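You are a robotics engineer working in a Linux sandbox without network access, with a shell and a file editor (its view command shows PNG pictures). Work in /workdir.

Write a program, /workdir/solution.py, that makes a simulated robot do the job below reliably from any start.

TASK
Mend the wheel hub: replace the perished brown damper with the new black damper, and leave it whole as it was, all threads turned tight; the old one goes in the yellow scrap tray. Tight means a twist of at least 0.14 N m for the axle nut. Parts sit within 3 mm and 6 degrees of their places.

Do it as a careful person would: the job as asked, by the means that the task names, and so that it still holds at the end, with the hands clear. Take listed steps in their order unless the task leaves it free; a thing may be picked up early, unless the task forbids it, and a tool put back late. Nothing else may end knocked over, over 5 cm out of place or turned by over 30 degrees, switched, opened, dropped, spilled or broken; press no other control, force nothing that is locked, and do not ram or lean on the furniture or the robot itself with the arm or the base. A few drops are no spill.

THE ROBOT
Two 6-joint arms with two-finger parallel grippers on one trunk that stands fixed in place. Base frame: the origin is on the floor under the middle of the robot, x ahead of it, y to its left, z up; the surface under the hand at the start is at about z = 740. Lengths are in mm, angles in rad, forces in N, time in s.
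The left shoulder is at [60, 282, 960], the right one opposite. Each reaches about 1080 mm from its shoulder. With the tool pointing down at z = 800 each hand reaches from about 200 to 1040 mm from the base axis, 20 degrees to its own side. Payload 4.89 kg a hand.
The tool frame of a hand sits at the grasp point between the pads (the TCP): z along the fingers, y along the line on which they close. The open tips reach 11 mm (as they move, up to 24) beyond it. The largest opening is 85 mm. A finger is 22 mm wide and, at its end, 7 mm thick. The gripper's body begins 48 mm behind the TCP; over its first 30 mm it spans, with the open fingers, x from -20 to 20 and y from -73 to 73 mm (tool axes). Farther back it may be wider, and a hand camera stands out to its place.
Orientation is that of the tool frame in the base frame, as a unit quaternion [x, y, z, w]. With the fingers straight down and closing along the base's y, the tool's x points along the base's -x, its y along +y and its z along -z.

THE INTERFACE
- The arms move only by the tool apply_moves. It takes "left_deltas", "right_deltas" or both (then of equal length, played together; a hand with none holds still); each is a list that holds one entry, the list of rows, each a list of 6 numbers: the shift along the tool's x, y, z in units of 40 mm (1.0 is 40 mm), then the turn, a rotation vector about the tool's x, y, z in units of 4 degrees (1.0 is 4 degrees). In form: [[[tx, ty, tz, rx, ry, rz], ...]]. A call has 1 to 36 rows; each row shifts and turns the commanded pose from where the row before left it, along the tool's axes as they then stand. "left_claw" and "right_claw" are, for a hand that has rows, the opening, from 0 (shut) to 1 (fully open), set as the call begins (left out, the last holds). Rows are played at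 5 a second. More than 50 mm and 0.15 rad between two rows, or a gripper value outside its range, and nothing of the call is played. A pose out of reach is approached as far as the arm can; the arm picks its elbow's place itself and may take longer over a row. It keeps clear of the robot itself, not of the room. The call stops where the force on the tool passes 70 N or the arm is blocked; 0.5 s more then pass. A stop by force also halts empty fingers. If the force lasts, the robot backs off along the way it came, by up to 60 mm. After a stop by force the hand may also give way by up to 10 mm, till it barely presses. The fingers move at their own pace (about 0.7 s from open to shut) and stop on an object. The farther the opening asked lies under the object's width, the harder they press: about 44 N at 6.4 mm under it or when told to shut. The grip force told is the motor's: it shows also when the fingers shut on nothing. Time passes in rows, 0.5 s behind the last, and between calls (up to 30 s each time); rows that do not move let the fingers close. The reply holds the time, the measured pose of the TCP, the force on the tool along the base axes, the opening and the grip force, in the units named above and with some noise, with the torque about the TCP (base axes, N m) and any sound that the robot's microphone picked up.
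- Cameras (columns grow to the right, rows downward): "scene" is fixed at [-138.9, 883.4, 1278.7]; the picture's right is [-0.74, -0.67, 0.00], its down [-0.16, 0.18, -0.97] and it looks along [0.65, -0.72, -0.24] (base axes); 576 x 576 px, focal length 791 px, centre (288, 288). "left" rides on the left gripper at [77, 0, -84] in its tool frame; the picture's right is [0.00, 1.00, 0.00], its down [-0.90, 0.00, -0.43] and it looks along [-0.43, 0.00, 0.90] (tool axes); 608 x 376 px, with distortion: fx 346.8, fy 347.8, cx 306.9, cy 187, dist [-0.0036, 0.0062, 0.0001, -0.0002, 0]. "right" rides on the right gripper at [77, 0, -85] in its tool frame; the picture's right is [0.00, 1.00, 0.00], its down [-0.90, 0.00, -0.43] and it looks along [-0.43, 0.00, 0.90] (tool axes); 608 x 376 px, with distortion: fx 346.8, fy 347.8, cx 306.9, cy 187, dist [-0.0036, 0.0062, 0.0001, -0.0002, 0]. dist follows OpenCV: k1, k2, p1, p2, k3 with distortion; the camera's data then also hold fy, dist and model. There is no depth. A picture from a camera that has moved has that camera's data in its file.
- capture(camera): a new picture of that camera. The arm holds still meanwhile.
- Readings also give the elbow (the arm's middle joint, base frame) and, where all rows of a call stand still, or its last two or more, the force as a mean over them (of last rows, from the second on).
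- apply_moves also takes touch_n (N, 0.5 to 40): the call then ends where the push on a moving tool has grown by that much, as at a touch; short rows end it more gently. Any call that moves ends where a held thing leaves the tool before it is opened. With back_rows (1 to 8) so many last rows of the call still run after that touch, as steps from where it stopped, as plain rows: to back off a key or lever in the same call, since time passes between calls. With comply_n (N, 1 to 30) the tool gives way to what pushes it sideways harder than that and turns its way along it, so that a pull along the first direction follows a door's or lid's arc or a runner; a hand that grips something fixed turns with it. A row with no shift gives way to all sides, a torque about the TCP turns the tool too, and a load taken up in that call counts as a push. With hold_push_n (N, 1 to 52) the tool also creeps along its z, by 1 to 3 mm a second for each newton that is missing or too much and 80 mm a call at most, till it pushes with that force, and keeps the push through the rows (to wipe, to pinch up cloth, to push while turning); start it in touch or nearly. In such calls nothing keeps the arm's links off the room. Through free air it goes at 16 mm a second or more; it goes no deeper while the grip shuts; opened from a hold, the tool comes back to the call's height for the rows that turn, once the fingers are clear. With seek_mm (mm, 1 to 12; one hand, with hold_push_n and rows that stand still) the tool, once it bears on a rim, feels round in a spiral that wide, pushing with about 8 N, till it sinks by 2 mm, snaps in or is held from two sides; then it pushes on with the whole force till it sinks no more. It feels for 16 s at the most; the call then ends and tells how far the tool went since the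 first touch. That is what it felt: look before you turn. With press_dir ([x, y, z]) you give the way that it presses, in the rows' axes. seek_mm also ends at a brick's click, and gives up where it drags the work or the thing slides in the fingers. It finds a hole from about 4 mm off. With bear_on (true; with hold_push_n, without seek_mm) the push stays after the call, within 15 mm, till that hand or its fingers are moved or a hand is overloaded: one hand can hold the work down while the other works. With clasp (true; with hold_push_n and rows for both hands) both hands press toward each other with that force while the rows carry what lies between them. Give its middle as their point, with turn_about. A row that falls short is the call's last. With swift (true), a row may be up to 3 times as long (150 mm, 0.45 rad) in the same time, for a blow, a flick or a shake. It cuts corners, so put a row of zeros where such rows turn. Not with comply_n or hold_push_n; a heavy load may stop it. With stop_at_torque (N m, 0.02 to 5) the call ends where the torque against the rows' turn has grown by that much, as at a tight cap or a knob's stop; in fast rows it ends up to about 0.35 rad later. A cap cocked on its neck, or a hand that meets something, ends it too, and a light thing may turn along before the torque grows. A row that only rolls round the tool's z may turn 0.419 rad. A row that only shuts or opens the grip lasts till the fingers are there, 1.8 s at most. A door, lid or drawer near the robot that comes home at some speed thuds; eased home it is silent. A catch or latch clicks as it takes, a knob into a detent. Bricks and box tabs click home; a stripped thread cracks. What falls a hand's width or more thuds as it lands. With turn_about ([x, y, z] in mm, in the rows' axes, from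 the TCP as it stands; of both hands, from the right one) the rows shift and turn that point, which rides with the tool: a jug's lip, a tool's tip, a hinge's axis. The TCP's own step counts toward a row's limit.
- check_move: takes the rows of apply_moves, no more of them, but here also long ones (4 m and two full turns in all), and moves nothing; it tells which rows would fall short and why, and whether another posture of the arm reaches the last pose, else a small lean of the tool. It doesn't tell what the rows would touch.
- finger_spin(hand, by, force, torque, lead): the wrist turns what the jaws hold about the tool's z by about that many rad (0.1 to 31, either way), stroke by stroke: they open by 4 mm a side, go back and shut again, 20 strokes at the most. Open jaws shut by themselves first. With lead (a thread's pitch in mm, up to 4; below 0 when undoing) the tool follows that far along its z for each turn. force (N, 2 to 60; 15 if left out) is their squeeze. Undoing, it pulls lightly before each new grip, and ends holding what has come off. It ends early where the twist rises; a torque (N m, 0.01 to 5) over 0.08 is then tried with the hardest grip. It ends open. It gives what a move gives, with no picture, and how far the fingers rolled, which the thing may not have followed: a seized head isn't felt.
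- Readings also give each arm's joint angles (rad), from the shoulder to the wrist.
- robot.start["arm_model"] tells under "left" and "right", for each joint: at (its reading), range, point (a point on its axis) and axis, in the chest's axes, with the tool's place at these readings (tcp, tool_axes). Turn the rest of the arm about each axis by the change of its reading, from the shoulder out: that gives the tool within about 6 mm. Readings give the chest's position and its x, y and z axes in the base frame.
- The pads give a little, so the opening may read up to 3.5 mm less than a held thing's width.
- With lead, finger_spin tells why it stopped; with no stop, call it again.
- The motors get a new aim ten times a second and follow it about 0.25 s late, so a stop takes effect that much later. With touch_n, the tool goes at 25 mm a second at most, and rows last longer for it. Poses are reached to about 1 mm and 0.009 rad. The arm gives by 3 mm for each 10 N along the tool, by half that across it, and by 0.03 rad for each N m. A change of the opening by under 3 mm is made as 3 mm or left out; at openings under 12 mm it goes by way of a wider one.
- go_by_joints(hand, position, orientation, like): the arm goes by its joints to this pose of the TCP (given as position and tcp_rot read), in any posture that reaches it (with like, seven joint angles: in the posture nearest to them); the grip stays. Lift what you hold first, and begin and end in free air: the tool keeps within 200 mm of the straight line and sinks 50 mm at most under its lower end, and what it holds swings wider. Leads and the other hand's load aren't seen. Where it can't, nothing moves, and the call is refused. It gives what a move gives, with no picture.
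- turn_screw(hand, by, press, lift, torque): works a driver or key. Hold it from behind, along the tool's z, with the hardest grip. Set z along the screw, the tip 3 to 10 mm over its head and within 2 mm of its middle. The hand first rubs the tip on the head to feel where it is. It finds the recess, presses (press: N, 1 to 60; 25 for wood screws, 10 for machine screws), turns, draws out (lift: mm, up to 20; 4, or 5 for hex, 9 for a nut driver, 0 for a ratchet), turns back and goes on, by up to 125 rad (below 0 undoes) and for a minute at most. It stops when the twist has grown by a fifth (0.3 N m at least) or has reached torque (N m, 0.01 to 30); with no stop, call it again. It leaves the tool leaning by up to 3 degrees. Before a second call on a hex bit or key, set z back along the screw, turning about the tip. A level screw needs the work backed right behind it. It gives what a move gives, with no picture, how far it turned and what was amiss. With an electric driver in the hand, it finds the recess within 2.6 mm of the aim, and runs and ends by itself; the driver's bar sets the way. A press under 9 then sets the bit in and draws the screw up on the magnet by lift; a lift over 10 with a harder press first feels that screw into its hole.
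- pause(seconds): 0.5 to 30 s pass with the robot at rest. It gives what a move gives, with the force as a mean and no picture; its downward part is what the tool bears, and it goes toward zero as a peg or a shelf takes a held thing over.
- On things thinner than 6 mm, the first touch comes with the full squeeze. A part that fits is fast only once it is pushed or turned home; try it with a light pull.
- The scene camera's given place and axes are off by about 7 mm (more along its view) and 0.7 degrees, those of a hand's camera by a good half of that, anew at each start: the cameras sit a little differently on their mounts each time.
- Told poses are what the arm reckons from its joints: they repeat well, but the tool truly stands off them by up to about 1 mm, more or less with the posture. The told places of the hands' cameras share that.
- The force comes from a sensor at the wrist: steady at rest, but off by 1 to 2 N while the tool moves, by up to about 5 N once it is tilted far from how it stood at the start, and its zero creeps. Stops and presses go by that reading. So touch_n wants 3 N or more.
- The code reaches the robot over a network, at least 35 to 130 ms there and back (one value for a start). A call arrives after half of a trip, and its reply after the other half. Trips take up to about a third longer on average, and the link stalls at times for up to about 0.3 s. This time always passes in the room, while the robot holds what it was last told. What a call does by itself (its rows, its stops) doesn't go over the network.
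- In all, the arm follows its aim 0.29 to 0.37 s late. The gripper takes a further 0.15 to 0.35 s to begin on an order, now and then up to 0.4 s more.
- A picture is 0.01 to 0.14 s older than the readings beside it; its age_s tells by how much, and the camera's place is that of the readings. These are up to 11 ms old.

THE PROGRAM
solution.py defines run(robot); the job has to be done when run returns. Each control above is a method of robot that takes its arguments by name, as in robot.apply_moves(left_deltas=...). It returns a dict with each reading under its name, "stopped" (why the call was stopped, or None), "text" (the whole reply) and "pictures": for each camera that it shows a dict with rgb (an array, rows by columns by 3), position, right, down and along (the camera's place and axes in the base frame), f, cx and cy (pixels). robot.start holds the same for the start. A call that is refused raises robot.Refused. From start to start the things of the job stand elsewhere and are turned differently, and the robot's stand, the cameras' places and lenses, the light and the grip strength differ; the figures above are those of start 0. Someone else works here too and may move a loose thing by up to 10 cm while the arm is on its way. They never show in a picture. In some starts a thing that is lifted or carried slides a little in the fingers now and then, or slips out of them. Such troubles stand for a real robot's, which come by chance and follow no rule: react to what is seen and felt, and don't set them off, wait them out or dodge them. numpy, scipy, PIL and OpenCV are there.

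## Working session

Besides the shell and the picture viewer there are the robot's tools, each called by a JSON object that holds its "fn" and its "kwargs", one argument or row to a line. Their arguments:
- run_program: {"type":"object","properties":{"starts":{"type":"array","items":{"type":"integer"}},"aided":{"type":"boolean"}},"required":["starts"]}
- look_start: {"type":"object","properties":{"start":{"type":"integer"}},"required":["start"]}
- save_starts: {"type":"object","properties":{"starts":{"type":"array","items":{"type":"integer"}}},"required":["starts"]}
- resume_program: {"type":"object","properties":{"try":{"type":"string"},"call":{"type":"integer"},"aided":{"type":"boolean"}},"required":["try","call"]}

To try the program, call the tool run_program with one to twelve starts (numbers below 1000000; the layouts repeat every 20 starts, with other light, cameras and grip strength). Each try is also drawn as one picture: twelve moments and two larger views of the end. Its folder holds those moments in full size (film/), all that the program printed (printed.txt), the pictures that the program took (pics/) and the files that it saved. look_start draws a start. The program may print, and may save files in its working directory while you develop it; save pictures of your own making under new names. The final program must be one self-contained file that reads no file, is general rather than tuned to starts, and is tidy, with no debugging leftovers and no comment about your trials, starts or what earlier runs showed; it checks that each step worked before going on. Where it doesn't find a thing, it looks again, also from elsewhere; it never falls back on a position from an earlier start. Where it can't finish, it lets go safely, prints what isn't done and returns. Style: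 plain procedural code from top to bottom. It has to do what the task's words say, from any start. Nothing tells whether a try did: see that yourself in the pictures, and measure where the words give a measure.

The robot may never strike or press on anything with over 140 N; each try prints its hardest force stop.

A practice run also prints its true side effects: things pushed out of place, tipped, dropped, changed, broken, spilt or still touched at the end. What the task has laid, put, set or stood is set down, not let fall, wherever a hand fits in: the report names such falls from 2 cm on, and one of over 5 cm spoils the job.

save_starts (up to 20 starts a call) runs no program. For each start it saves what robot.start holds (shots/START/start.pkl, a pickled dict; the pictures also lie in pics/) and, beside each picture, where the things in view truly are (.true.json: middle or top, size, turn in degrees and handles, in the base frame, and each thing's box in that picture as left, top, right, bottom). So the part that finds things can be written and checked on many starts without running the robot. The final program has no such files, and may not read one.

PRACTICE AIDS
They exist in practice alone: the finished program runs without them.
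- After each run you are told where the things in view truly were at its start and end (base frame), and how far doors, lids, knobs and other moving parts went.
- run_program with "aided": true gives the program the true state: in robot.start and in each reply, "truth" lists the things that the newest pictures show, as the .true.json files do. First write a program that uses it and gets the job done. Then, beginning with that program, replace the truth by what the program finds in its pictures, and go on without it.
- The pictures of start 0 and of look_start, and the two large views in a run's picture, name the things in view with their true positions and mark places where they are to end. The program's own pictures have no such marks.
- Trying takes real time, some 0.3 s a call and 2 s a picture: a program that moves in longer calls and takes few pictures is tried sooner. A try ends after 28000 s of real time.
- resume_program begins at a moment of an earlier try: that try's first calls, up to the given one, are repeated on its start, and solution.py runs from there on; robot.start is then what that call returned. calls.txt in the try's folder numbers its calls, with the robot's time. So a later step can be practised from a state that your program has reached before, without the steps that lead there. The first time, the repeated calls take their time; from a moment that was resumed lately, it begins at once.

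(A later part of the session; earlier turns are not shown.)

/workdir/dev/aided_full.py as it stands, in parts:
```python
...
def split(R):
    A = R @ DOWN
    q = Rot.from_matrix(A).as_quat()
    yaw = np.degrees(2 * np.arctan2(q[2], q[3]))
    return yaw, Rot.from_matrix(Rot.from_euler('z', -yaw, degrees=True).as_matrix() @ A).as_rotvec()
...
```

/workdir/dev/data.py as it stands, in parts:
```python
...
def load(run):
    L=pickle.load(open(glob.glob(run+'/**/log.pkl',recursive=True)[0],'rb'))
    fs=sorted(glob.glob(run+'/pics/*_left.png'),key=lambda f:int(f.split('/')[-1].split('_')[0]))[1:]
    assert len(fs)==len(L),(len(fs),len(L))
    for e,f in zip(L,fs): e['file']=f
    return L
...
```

{"fn": "run_program", "kwargs": {
  "starts": [510,511,512,513,514,515,516,517,518,519]
}}

```text
start 510: the program ran to its end; ended at 614 s after 398 calls; force stops 0; side effects: none; picture: runs/041_start510/film.png
truly, at the start (base frame, mm): black damper middle [690.0, -158.0, 753.0], turned -48.0 degrees; sprocket carrier middle [787.0, 105.0, 836.0], turned -90.0 degrees; dust cover middle [787.0, 105.0, 867.0], turned -90.0 degrees; axle spacer middle [787.0, 105.0, 882.0], turned -90.0 degrees; thick washer middle [787.0, 105.0, 893.0], turned -90.0 degrees; axle nut middle [787.0, 105.0, 900.0], turned -90.0 degrees; hub scrap top [827.0, -145.0, 744.0], turned -90.0 degrees; ribbed board middle [647.0, 305.0, 748.0], turned -90.0 degrees
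truly, at the end (base frame, mm): sprocket carrier middle [787.0, 104.0, 836.0], turned -90.0 degrees; dust cover middle [786.0, 105.0, 867.0], turned -91.0 degrees; axle spacer middle [787.0, 104.0, 882.0], turned -98.0 degrees; thick washer middle [787.0, 105.0, 893.0], turned -91.0 degrees; axle nut middle [787.0, 105.0, 900.0], turned -2.0 degrees; perished brown damper middle [827.0, -145.0, 757.0], turned 173.0 degrees; hub scrap top [827.0, -145.0, 744.0], turned -90.0 degrees; leaflet middle [994.0, 147.0, 873.0], turned -89.0 degrees; ribbed board middle [647.0, 305.0, 748.0], turned -90.0 degrees; yellow scrap tray middle [827.0, -145.0, 757.0], turned -90.0 degrees
The nut bears a twist of 0.26 N m.
The hub is mended.

start 511: the program ran to its end; ended at 656 s after 418 calls; force stops 0; side effects: none; picture: runs/041_start511/film.png
truly, at the start (base frame, mm): black damper middle [520.0, 183.0, 753.0], turned -145.0 degrees; sprocket carrier middle [487.0, 305.0, 836.0], turned -90.0 degrees; dust cover middle [487.0, 305.0, 867.0], turned -90.0 degrees; axle spacer middle [487.0, 305.0, 882.0], turned -90.0 degrees; thick washer middle [487.0, 305.0, 893.0], turned -90.0 degrees; axle nut middle [487.0, 305.0, 900.0], turned -90.0 degrees; hub scrap top [394.0, 51.0, 744.0], turned 170.0 degrees; ribbed board middle [347.0, 505.0, 748.0], turned -90.0 degrees; yellow scrap tray middle [394.0, 51.0, 757.0], turned 170.0 degrees
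truly, at the end (base frame, mm): sprocket carrier middle [487.0, 305.0, 836.0], turned -90.0 degrees; dust cover middle [487.0, 305.0, 867.0], turned -91.0 degrees; axle spacer middle [487.0, 304.0, 882.0], turned -91.0 degrees; thick washer middle [488.0, 305.0, 893.0], turned -90.0 degrees; axle nut middle [487.0, 305.0, 900.0], turned 177.0 degrees; perished brown damper middle [397.0, 50.0, 757.0], turned -99.0 degrees; hub scrap top [394.0, 51.0, 744.0], turned 170.0 degrees; leaflet middle [704.0, 359.0, 873.0], turned -93.0 degrees; ribbed board middle [347.0, 505.0, 748.0], turned -90.0 degrees; yellow scrap tray middle [394.0, 51.0, 757.0], turned 170.0 degrees; white slide middle [352.0, -585.0, 757.0], turned 0.0 degrees; ramp plate middle [499.0, -635.0, 764.0], turned -65.0 degrees; white slide middle [352.0, -635.0, 757.0], turned 0.0 degrees; slide board middle [437.0, -635.0, 748.0], turned -90.0 degrees
The nut bears a twist of 0.24 N m.
The hub is mended.

start 512: the program ran to its end; ended at 631 s after 412 calls; force stops 0; side effects: none; picture: runs/041_start512/film.png
truly, at the start (base frame, mm): black damper middle [365.0, 121.0, 753.0], turned -37.0 degrees; sprocket carrier middle [537.0, 305.0, 836.0], turned -90.0 degrees; dust cover middle [537.0, 305.0, 867.0], turned -90.0 degrees; axle spacer middle [537.0, 305.0, 882.0], turned -90.0 degrees; thick washer middle [537.0, 305.0, 893.0], turned -90.0 degrees; axle nut middle [537.0, 305.0, 900.0], turned -90.0 degrees; hub scrap top [514.0, 95.0, 744.0], turned -87.0 degrees; yellow scrap tray middle [514.0, 95.0, 757.0], turned -87.0 degrees; green roller middle [487.0, -200.0, 758.0], turned -90.0 degrees; green roller middle [422.0, -200.0, 758.0], turned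 -90.0 degrees; green roller middle [552.0, -200.0, 758.0], turned -90.0 degrees; roller board middle [487.0, -235.0, 746.0], turned -90.0 degrees; ribbed board middle [397.0, 505.0, 748.0], turned -90.0 degrees; green roller middle [487.0, -270.0, 758.0], turned -90.0 degrees; green roller middle [422.0, -270.0, 758.0], turned -90.0 degrees; green roller middle [552.0, -270.0, 758.0], turned -90.0 degrees
truly, at the end (base frame, mm): sprocket carrier middle [537.0, 305.0, 836.0], turned -90.0 degrees; dust cover middle [537.0, 305.0, 867.0], turned -91.0 degrees; axle spacer middle [537.0, 305.0, 882.0], turned -132.0 degrees; thick washer middle [537.0, 305.0, 893.0], turned -79.0 degrees; axle nut middle [537.0, 305.0, 900.0], turned 130.0 degrees; perished brown damper middle [511.0, 96.0, 757.0], turned -177.0 degrees; hub scrap top [514.0, 95.0, 744.0], turned -87.0 degrees; leaflet middle [768.0, 375.0, 873.0], turned -92.0 degrees; yellow scrap tray middle [514.0, 95.0, 757.0], turned -87.0 degrees; ribbed board middle [397.0, 505.0, 748.0], turned -90.0 degrees; white slide middle [402.0, -585.0, 757.0], turned 0.0 degrees; white slide middle [402.0, -635.0, 757.0], turned 0.0 degrees
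The spacer has slipped out of the fingers.
The nut bears a twist of 0.23 N m.
The hub is mended.

start 513: the program ran to its end; ended at 626 s after 421 calls; force stops 0; side effects: none; picture: runs/041_start513/film.png
truly, at the start (base frame, mm): black damper middle [280.0, 213.0, 753.0], turned -27.0 degrees; sprocket carrier middle [437.0, 255.0, 836.0], turned -90.0 degrees; dust cover middle [437.0, 255.0, 867.0], turned -90.0 degrees; axle spacer middle [437.0, 255.0, 882.0], turned -90.0 degrees; thick washer middle [437.0, 255.0, 893.0], turned -90.0 degrees; axle nut middle [437.0, 255.0, 900.0], turned -90.0 degrees; hub scrap top [305.0, -16.0, 744.0], turned 63.0 degrees; ribbed board middle [297.0, 455.0, 748.0], turned -90.0 degrees; leaflet middle [681.0, 398.0, 873.0], turned -89.0 degrees; yellow scrap tray middle [305.0, -16.0, 757.0], turned 63.0 degrees
truly, at the end (base frame, mm): sprocket carrier middle [437.0, 256.0, 836.0], turned -90.0 degrees; dust cover middle [437.0, 255.0, 867.0], turned -100.0 degrees; axle spacer middle [437.0, 255.0, 882.0], turned -89.0 degrees; thick washer middle [438.0, 255.0, 893.0], turned -100.0 degrees; axle nut middle [437.0, 255.0, 900.0], turned 135.0 degrees; perished brown damper middle [305.0, -18.0, 757.0], turned 152.0 degrees; hub scrap top [305.0, -16.0, 744.0], turned 63.0 degrees; leaflet middle [681.0, 398.0, 873.0], turned -89.0 degrees; ribbed board middle [297.0, 455.0, 748.0], turned -90.0 degrees; yellow scrap tray middle [305.0, -16.0, 757.0], turned 63.0 degrees; leaflet middle [686.0, -485.0, 873.0], turned -90.0 degrees
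The nut bears a twist of 0.27 N m.
The hub is mended.

start 514: the program ran to its end; ended at 622 s after 412 calls; force stops 0; side effects: none; picture: runs/041_start514/film.png
truly, at the start (base frame, mm): black damper middle [596.0, -85.0, 753.0], turned -164.0 degrees; sprocket carrier middle [737.0, 55.0, 836.0], turned -90.0 degrees; dust cover middle [737.0, 55.0, 867.0], turned -90.0 degrees; axle spacer middle [737.0, 55.0, 882.0], turned -90.0 degrees; thick washer middle [737.0, 55.0, 893.0], turned -90.0 degrees; axle nut middle [737.0, 55.0, 900.0], turned -90.0 degrees; hub scrap top [777.0, -195.0, 744.0], turned -90.0 degrees; ribbed board middle [597.0, 255.0, 748.0], turned -90.0 degrees; green roller middle [622.0, -450.0, 758.0], turned -90.0 degrees
truly, at the end (base frame, mm): sprocket carrier middle [738.0, 55.0, 836.0], turned -90.0 degrees; dust cover middle [736.0, 55.0, 867.0], turned -92.0 degrees; axle spacer middle [737.0, 55.0, 882.0], turned -90.0 degrees; thick washer middle [737.0, 55.0, 893.0], turned -60.0 degrees; axle nut middle [737.0, 55.0, 900.0], turned 41.0 degrees; perished brown damper middle [777.0, -198.0, 757.0], turned 178.0 degrees; hub scrap top [777.0, -195.0, 744.0], turned -90.0 degrees; leaflet middle [939.0, 216.0, 873.0], turned -90.0 degrees; ribbed board middle [597.0, 255.0, 748.0], turned -90.0 degrees; yellow scrap tray middle [777.0, -195.0, 757.0], turned -90.0 degrees
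The nut has slipped out of the fingers.
The washer has slipped out of the fingers.
The nut bears a twist of 0.24 N m.
The hub is mended.

start 515: the program ran to its end; ended at 606 s after 424 calls; force stops 0; side effects: none; picture: runs/041_start515/film.png
truly, at the start (base frame, mm): black damper middle [460.0, 45.0, 753.0], turned 94.0 degrees; sprocket carrier middle [587.0, 205.0, 836.0], turned -90.0 degrees; dust cover middle [587.0, 205.0, 867.0], turned -90.0 degrees; axle spacer middle [587.0, 205.0, 882.0], turned -90.0 degrees; thick washer middle [587.0, 205.0, 893.0], turned -90.0 degrees; axle nut middle [587.0, 205.0, 900.0], turned -90.0 degrees; hub scrap top [627.0, -45.0, 744.0], turned -90.0 degrees; leaflet middle [808.0, 322.0, 873.0], turned -91.0 degrees; yellow scrap tray middle [627.0, -45.0, 757.0], turned -90.0 degrees; ribbed board middle [447.0, 405.0, 748.0], turned -90.0 degrees; green roller middle [537.0, -300.0, 758.0], turned -90.0 degrees; green roller middle [602.0, -300.0, 758.0], turned -90.0 degrees; green roller middle [472.0, -300.0, 758.0], turned -90.0 degrees
truly, at the end (base frame, mm): sprocket carrier middle [588.0, 205.0, 836.0], turned -90.0 degrees; dust cover middle [588.0, 205.0, 867.0], turned -90.0 degrees; axle spacer middle [587.0, 205.0, 882.0], turned -90.0 degrees; thick washer middle [587.0, 205.0, 893.0], turned -92.0 degrees; axle nut middle [587.0, 205.0, 900.0], turned 176.0 degrees; perished brown damper middle [626.0, -45.0, 757.0], turned -180.0 degrees; hub scrap top [627.0, -45.0, 744.0], turned -90.0 degrees; leaflet middle [808.0, 322.0, 873.0], turned -91.0 degrees; ribbed board middle [447.0, 405.0, 748.0], turned -90.0 degrees; yellow scrap tray middle [627.0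, -45.0, 757.0], turned -90.0 degrees
The nut bears a twist of 0.24 N m.
The hub is mended.

start 516: the program ran to its end; ended at 578 s after 386 calls; force stops 0; side effects: none; picture: runs/041_start516/film.png
truly, at the start (base frame, mm): black damper middle [554.0, 46.0, 753.0], turned -37.0 degrees; sprocket carrier middle [737.0, 55.0, 836.0], turned -90.0 degrees; dust cover middle [737.0, 55.0, 867.0], turned -90.0 degrees; axle spacer middle [737.0, 55.0, 882.0], turned -90.0 degrees; thick washer middle [737.0, 55.0, 893.0], turned -90.0 degrees; axle nut middle [737.0, 55.0, 900.0], turned -90.0 degrees; hub scrap top [777.0, -195.0, 744.0], turned -90.0 degrees; ribbed board middle [597.0, 255.0, 748.0], turned -90.0 degrees
truly, at the end (base frame, mm): sprocket carrier middle [737.0, 55.0, 836.0], turned -90.0 degrees; dust cover middle [738.0, 55.0, 867.0], turned -91.0 degrees; axle spacer middle [737.0, 55.0, 882.0], turned -91.0 degrees; thick washer middle [738.0, 55.0, 893.0], turned -90.0 degrees; axle nut middle [737.0, 55.0, 900.0], turned 56.0 degrees; perished brown damper middle [777.0, -194.0, 757.0], turned 173.0 degrees; hub scrap top [777.0, -195.0, 744.0], turned -90.0 degrees; leaflet middle [963.0, 202.0, 873.0], turned -85.0 degrees; ribbed board middle [597.0, 255.0, 748.0], turned -90.0 degrees; yellow scrap tray middle [777.0, -195.0, 757.0], turned -90.0 degrees
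The nut bears a twist of 0.26 N m.
The hub is mended.

start 517: the program ran to its end; ended at 595 s after 397 calls; force stops 0; side effects: none; picture: runs/041_start517/film.png
truly, at the start (base frame, mm): black damper middle [495.0, 110.0, 753.0], turned -118.0 degrees; black damper middle [487.0, 343.0, 815.0], turned 90.0 degrees; black damper middle [449.0, 305.0, 815.0], turned -180.0 degrees; sprocket carrier middle [487.0, 305.0, 836.0], turned -90.0 degrees; dust cover middle [487.0, 305.0, 867.0], turned -90.0 degrees; axle spacer middle [487.0, 305.0, 882.0], turned -90.0 degrees; thick washer middle [487.0, 305.0, 893.0], turned -90.0 degrees; axle nut middle [487.0, 305.0, 900.0], turned -90.0 degrees; hub scrap top [324.0, 211.0, 744.0], turned 9.0 degrees; ribbed board middle [347.0, 505.0, 748.0], turned -90.0 degrees; yellow scrap tray middle [324.0, 211.0, 757.0], turned 9.0 degrees; leaflet middle [694.0, 435.0, 873.0], turned -90.0 degrees
truly, at the end (base frame, mm): black damper middle [487.0, 343.0, 815.0], turned 90.0 degrees; black damper middle [449.0, 305.0, 815.0], turned -180.0 degrees; sprocket carrier middle [487.0, 305.0, 836.0], turned -90.0 degrees; dust cover middle [487.0, 305.0, 867.0], turned -90.0 degrees; axle spacer middle [487.0, 305.0, 882.0], turned -90.0 degrees; thick washer middle [487.0, 305.0, 893.0], turned -90.0 degrees; axle nut middle [487.0, 305.0, 900.0], turned 134.0 degrees; perished brown damper middle [324.0, 209.0, 757.0], turned 97.0 degrees; leaflet middle [694.0, 435.0, 873.0], turned -90.0 degrees; yellow scrap tray middle [324.0, 211.0, 757.0], turned 9.0 degrees; ribbed board middle [347.0, 505.0, 748.0], turned -90.0 degrees; white slide middle [352.0, -585.0, 757.0], turned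 0.0 degrees; ramp plate middle [499.0, -635.0, 764.0], turned -65.0 degrees; white slide middle [352.0, -635.0, 757.0], turned 0.0 degrees
The nut bears a twist of 0.25 N m.
The hub is mended.

start 518: the program ran to its end; ended at 585 s after 401 calls; force stops 0; side effects: none; picture: runs/041_start518/film.png
truly, at the start (base frame, mm): black damper middle [608.0, -118.0, 753.0], turned -157.0 degrees; black damper middle [749.0, 105.0, 815.0], turned -180.0 degrees; sprocket carrier middle [787.0, 105.0, 836.0], turned -90.0 degrees; dust cover middle [787.0, 105.0, 867.0], turned -90.0 degrees; axle spacer middle [787.0, 105.0, 882.0], turned -90.0 degrees; thick washer middle [787.0, 105.0, 893.0], turned -90.0 degrees; axle nut middle [787.0, 105.0, 900.0], turned -90.0 degrees; perished brown damper middle [787.0, 67.0, 815.0], turned -90.0 degrees; hub scrap top [827.0, -145.0, 744.0], turned -90.0 degrees; ribbed board middle [647.0, 305.0, 748.0], turned -90.0 degrees
truly, at the end (base frame, mm): black damper middle [787.0, 67.0, 815.0], turned -90.0 degrees; black damper middle [749.0, 105.0, 815.0], turned 180.0 degrees; sprocket carrier middle [787.0, 104.0, 836.0], turned -90.0 degrees; dust cover middle [787.0, 105.0, 867.0], turned -92.0 degrees; axle spacer middle [787.0, 105.0, 882.0], turned -90.0 degrees; thick washer middle [787.0, 105.0, 893.0], turned -91.0 degrees; axle nut middle [787.0, 105.0, 900.0], turned 13.0 degrees; perished brown damper middle [829.0, -149.0, 757.0], turned 175.0 degrees; hub scrap top [827.0, -145.0, 744.0], turned -90.0 degrees; leaflet middle [997.0, 176.0, 873.0], turned -87.0 degrees; ribbed board middle [647.0, 305.0, 748.0], turned -90.0 degrees; yellow scrap tray middle [827.0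, -145.0, 757.0], turned -90.0 degrees
The nut has slipped out of the fingers.
The nut bears a twist of 0.25 N m.
The hub is mended.

start 519: the program ran to its end; ended at 594 s after 384 calls; force stops 0; side effects: none; picture: runs/041_start519/film.png
truly, at the start (base frame, mm): black damper middle [501.0, 68.0, 753.0], turned -163.0 degrees; sprocket carrier middle [637.0, 55.0, 836.0], turned -90.0 degrees; dust cover middle [637.0, 55.0, 867.0], turned -90.0 degrees; axle spacer middle [637.0, 55.0, 882.0], turned -90.0 degrees; thick washer middle [637.0, 55.0, 893.0], turned -90.0 degrees; axle nut middle [637.0, 55.0, 900.0], turned -90.0 degrees; hub scrap top [548.0, -228.0, 744.0], turned 78.0 degrees; ribbed board middle [497.0, 255.0, 748.0], turned -90.0 degrees; yellow scrap tray middle [548.0, -228.0, 757.0], turned 78.0 degrees; leaflet middle [848.0, 116.0, 873.0], turned -88.0 degrees
truly, at the end (base frame, mm): sprocket carrier middle [637.0, 55.0, 836.0], turned -90.0 degrees; dust cover middle [638.0, 55.0, 867.0], turned -91.0 degrees; axle spacer middle [637.0, 55.0, 882.0], turned -90.0 degrees; thick washer middle [638.0, 55.0, 893.0], turned -90.0 degrees; axle nut middle [637.0, 55.0, 900.0], turned 60.0 degrees; perished brown damper middle [548.0, -227.0, 757.0], turned 167.0 degrees; hub scrap top [548.0, -228.0, 744.0], turned 78.0 degrees; leaflet middle [848.0, 116.0, 873.0], turned -88.0 degrees; ribbed board middle [497.0, 255.0, 748.0], turned -90.0 degrees; yellow scrap tray middle [548.0, -228.0, 757.0], turned 78.0 degrees; green roller middle [522.0, -520.0, 758.0], turned -90.0 degrees; green roller middle [522.0, -450.0, 758.0], turned -90.0 degrees
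The nut bears a twist of 0.23 N m.
The hub is mended.
```

```bash
cd /workdir; python3 - <<'E'
import glob,json,cv2,numpy as np
ims=[]
for d in sorted(glob.glob('runs/04[01]_start5*')):
    fs=sorted(glob.glob(d+'/pics/*left.png'),key=lambda f:int(f.split('/')[-1].split('_')[0]))
    def tcp(f):
        j=json.load(open(f[:-4]+'.json')); p,dn,al=[np.array(j[k]) for k in('position','down','along')]
        x=-0.9*dn-0.43*al; z=-0.43*dn+0.9*al
        return p-77*x+84*z,j
    hub=tcp(fs[-1])[0]
    f=[f for f in fs if np.linalg.norm((tcp(f)[0]-hub)[:2]-[0,-44])<12 and tcp(f)[0][2]<940][-1]
    j=tcp(f)[1]; v=np.array([hub[0],hub[1]-10,825])-j['position']
    u=307+347*(v@j['right'])/(v@j['along']); w=187+347*(v@j['down'])/(v@j['along'])
    im=cv2.resize(cv2.getRectSubPix(cv2.imread(f),(330,300),(float(u),float(np.clip(w,150,226)))),(242,220))
    cv2.putText(im,d[-3:],(4,18),0,0.6,(0,255,255),2); ims.append(im)
cv2.imwrite('/tmp/dampers.png',np.vstack([np.hstack(ims[i:i+5]) for i in range(0,20,5)]))
E
cmp solution.py runs/041_start519/solution.py && echo same
```

```text
same
```

View /tmp/dampers.png

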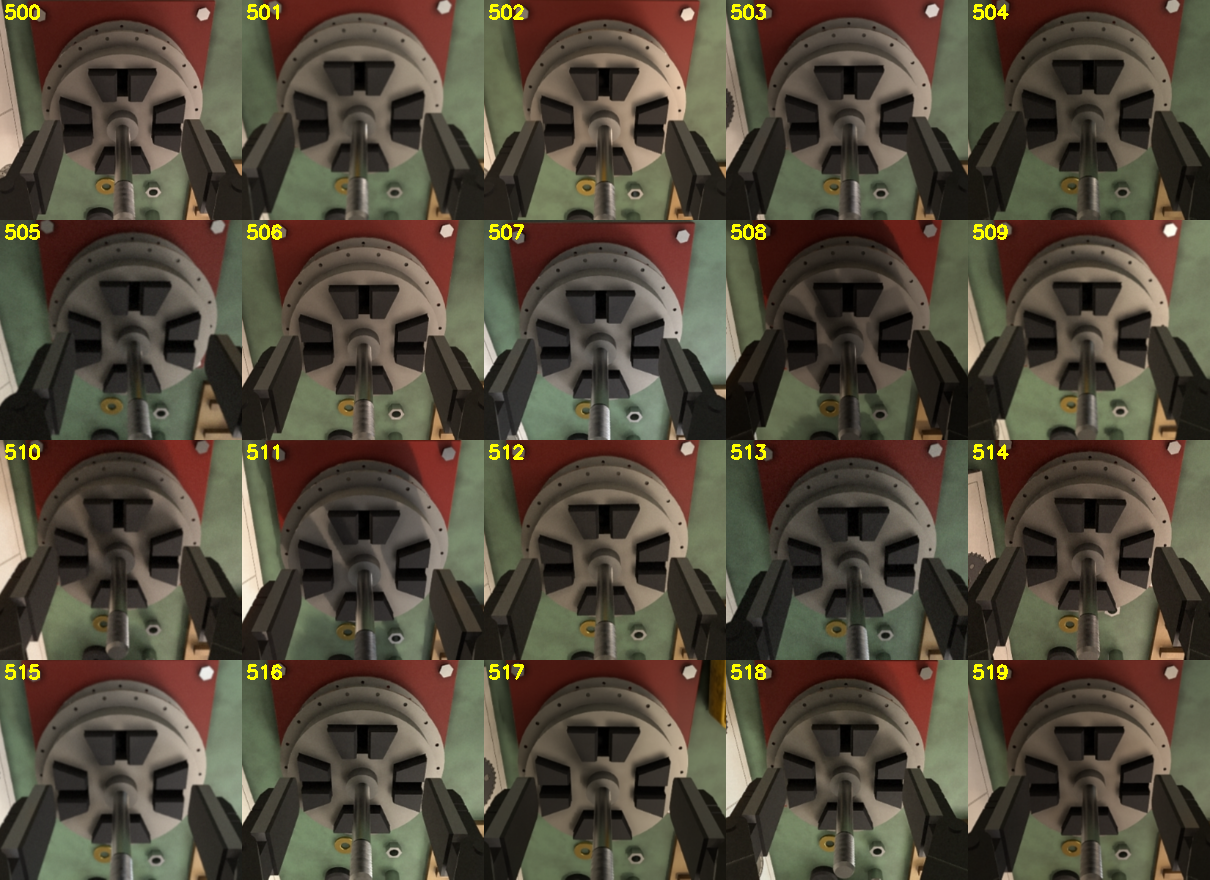

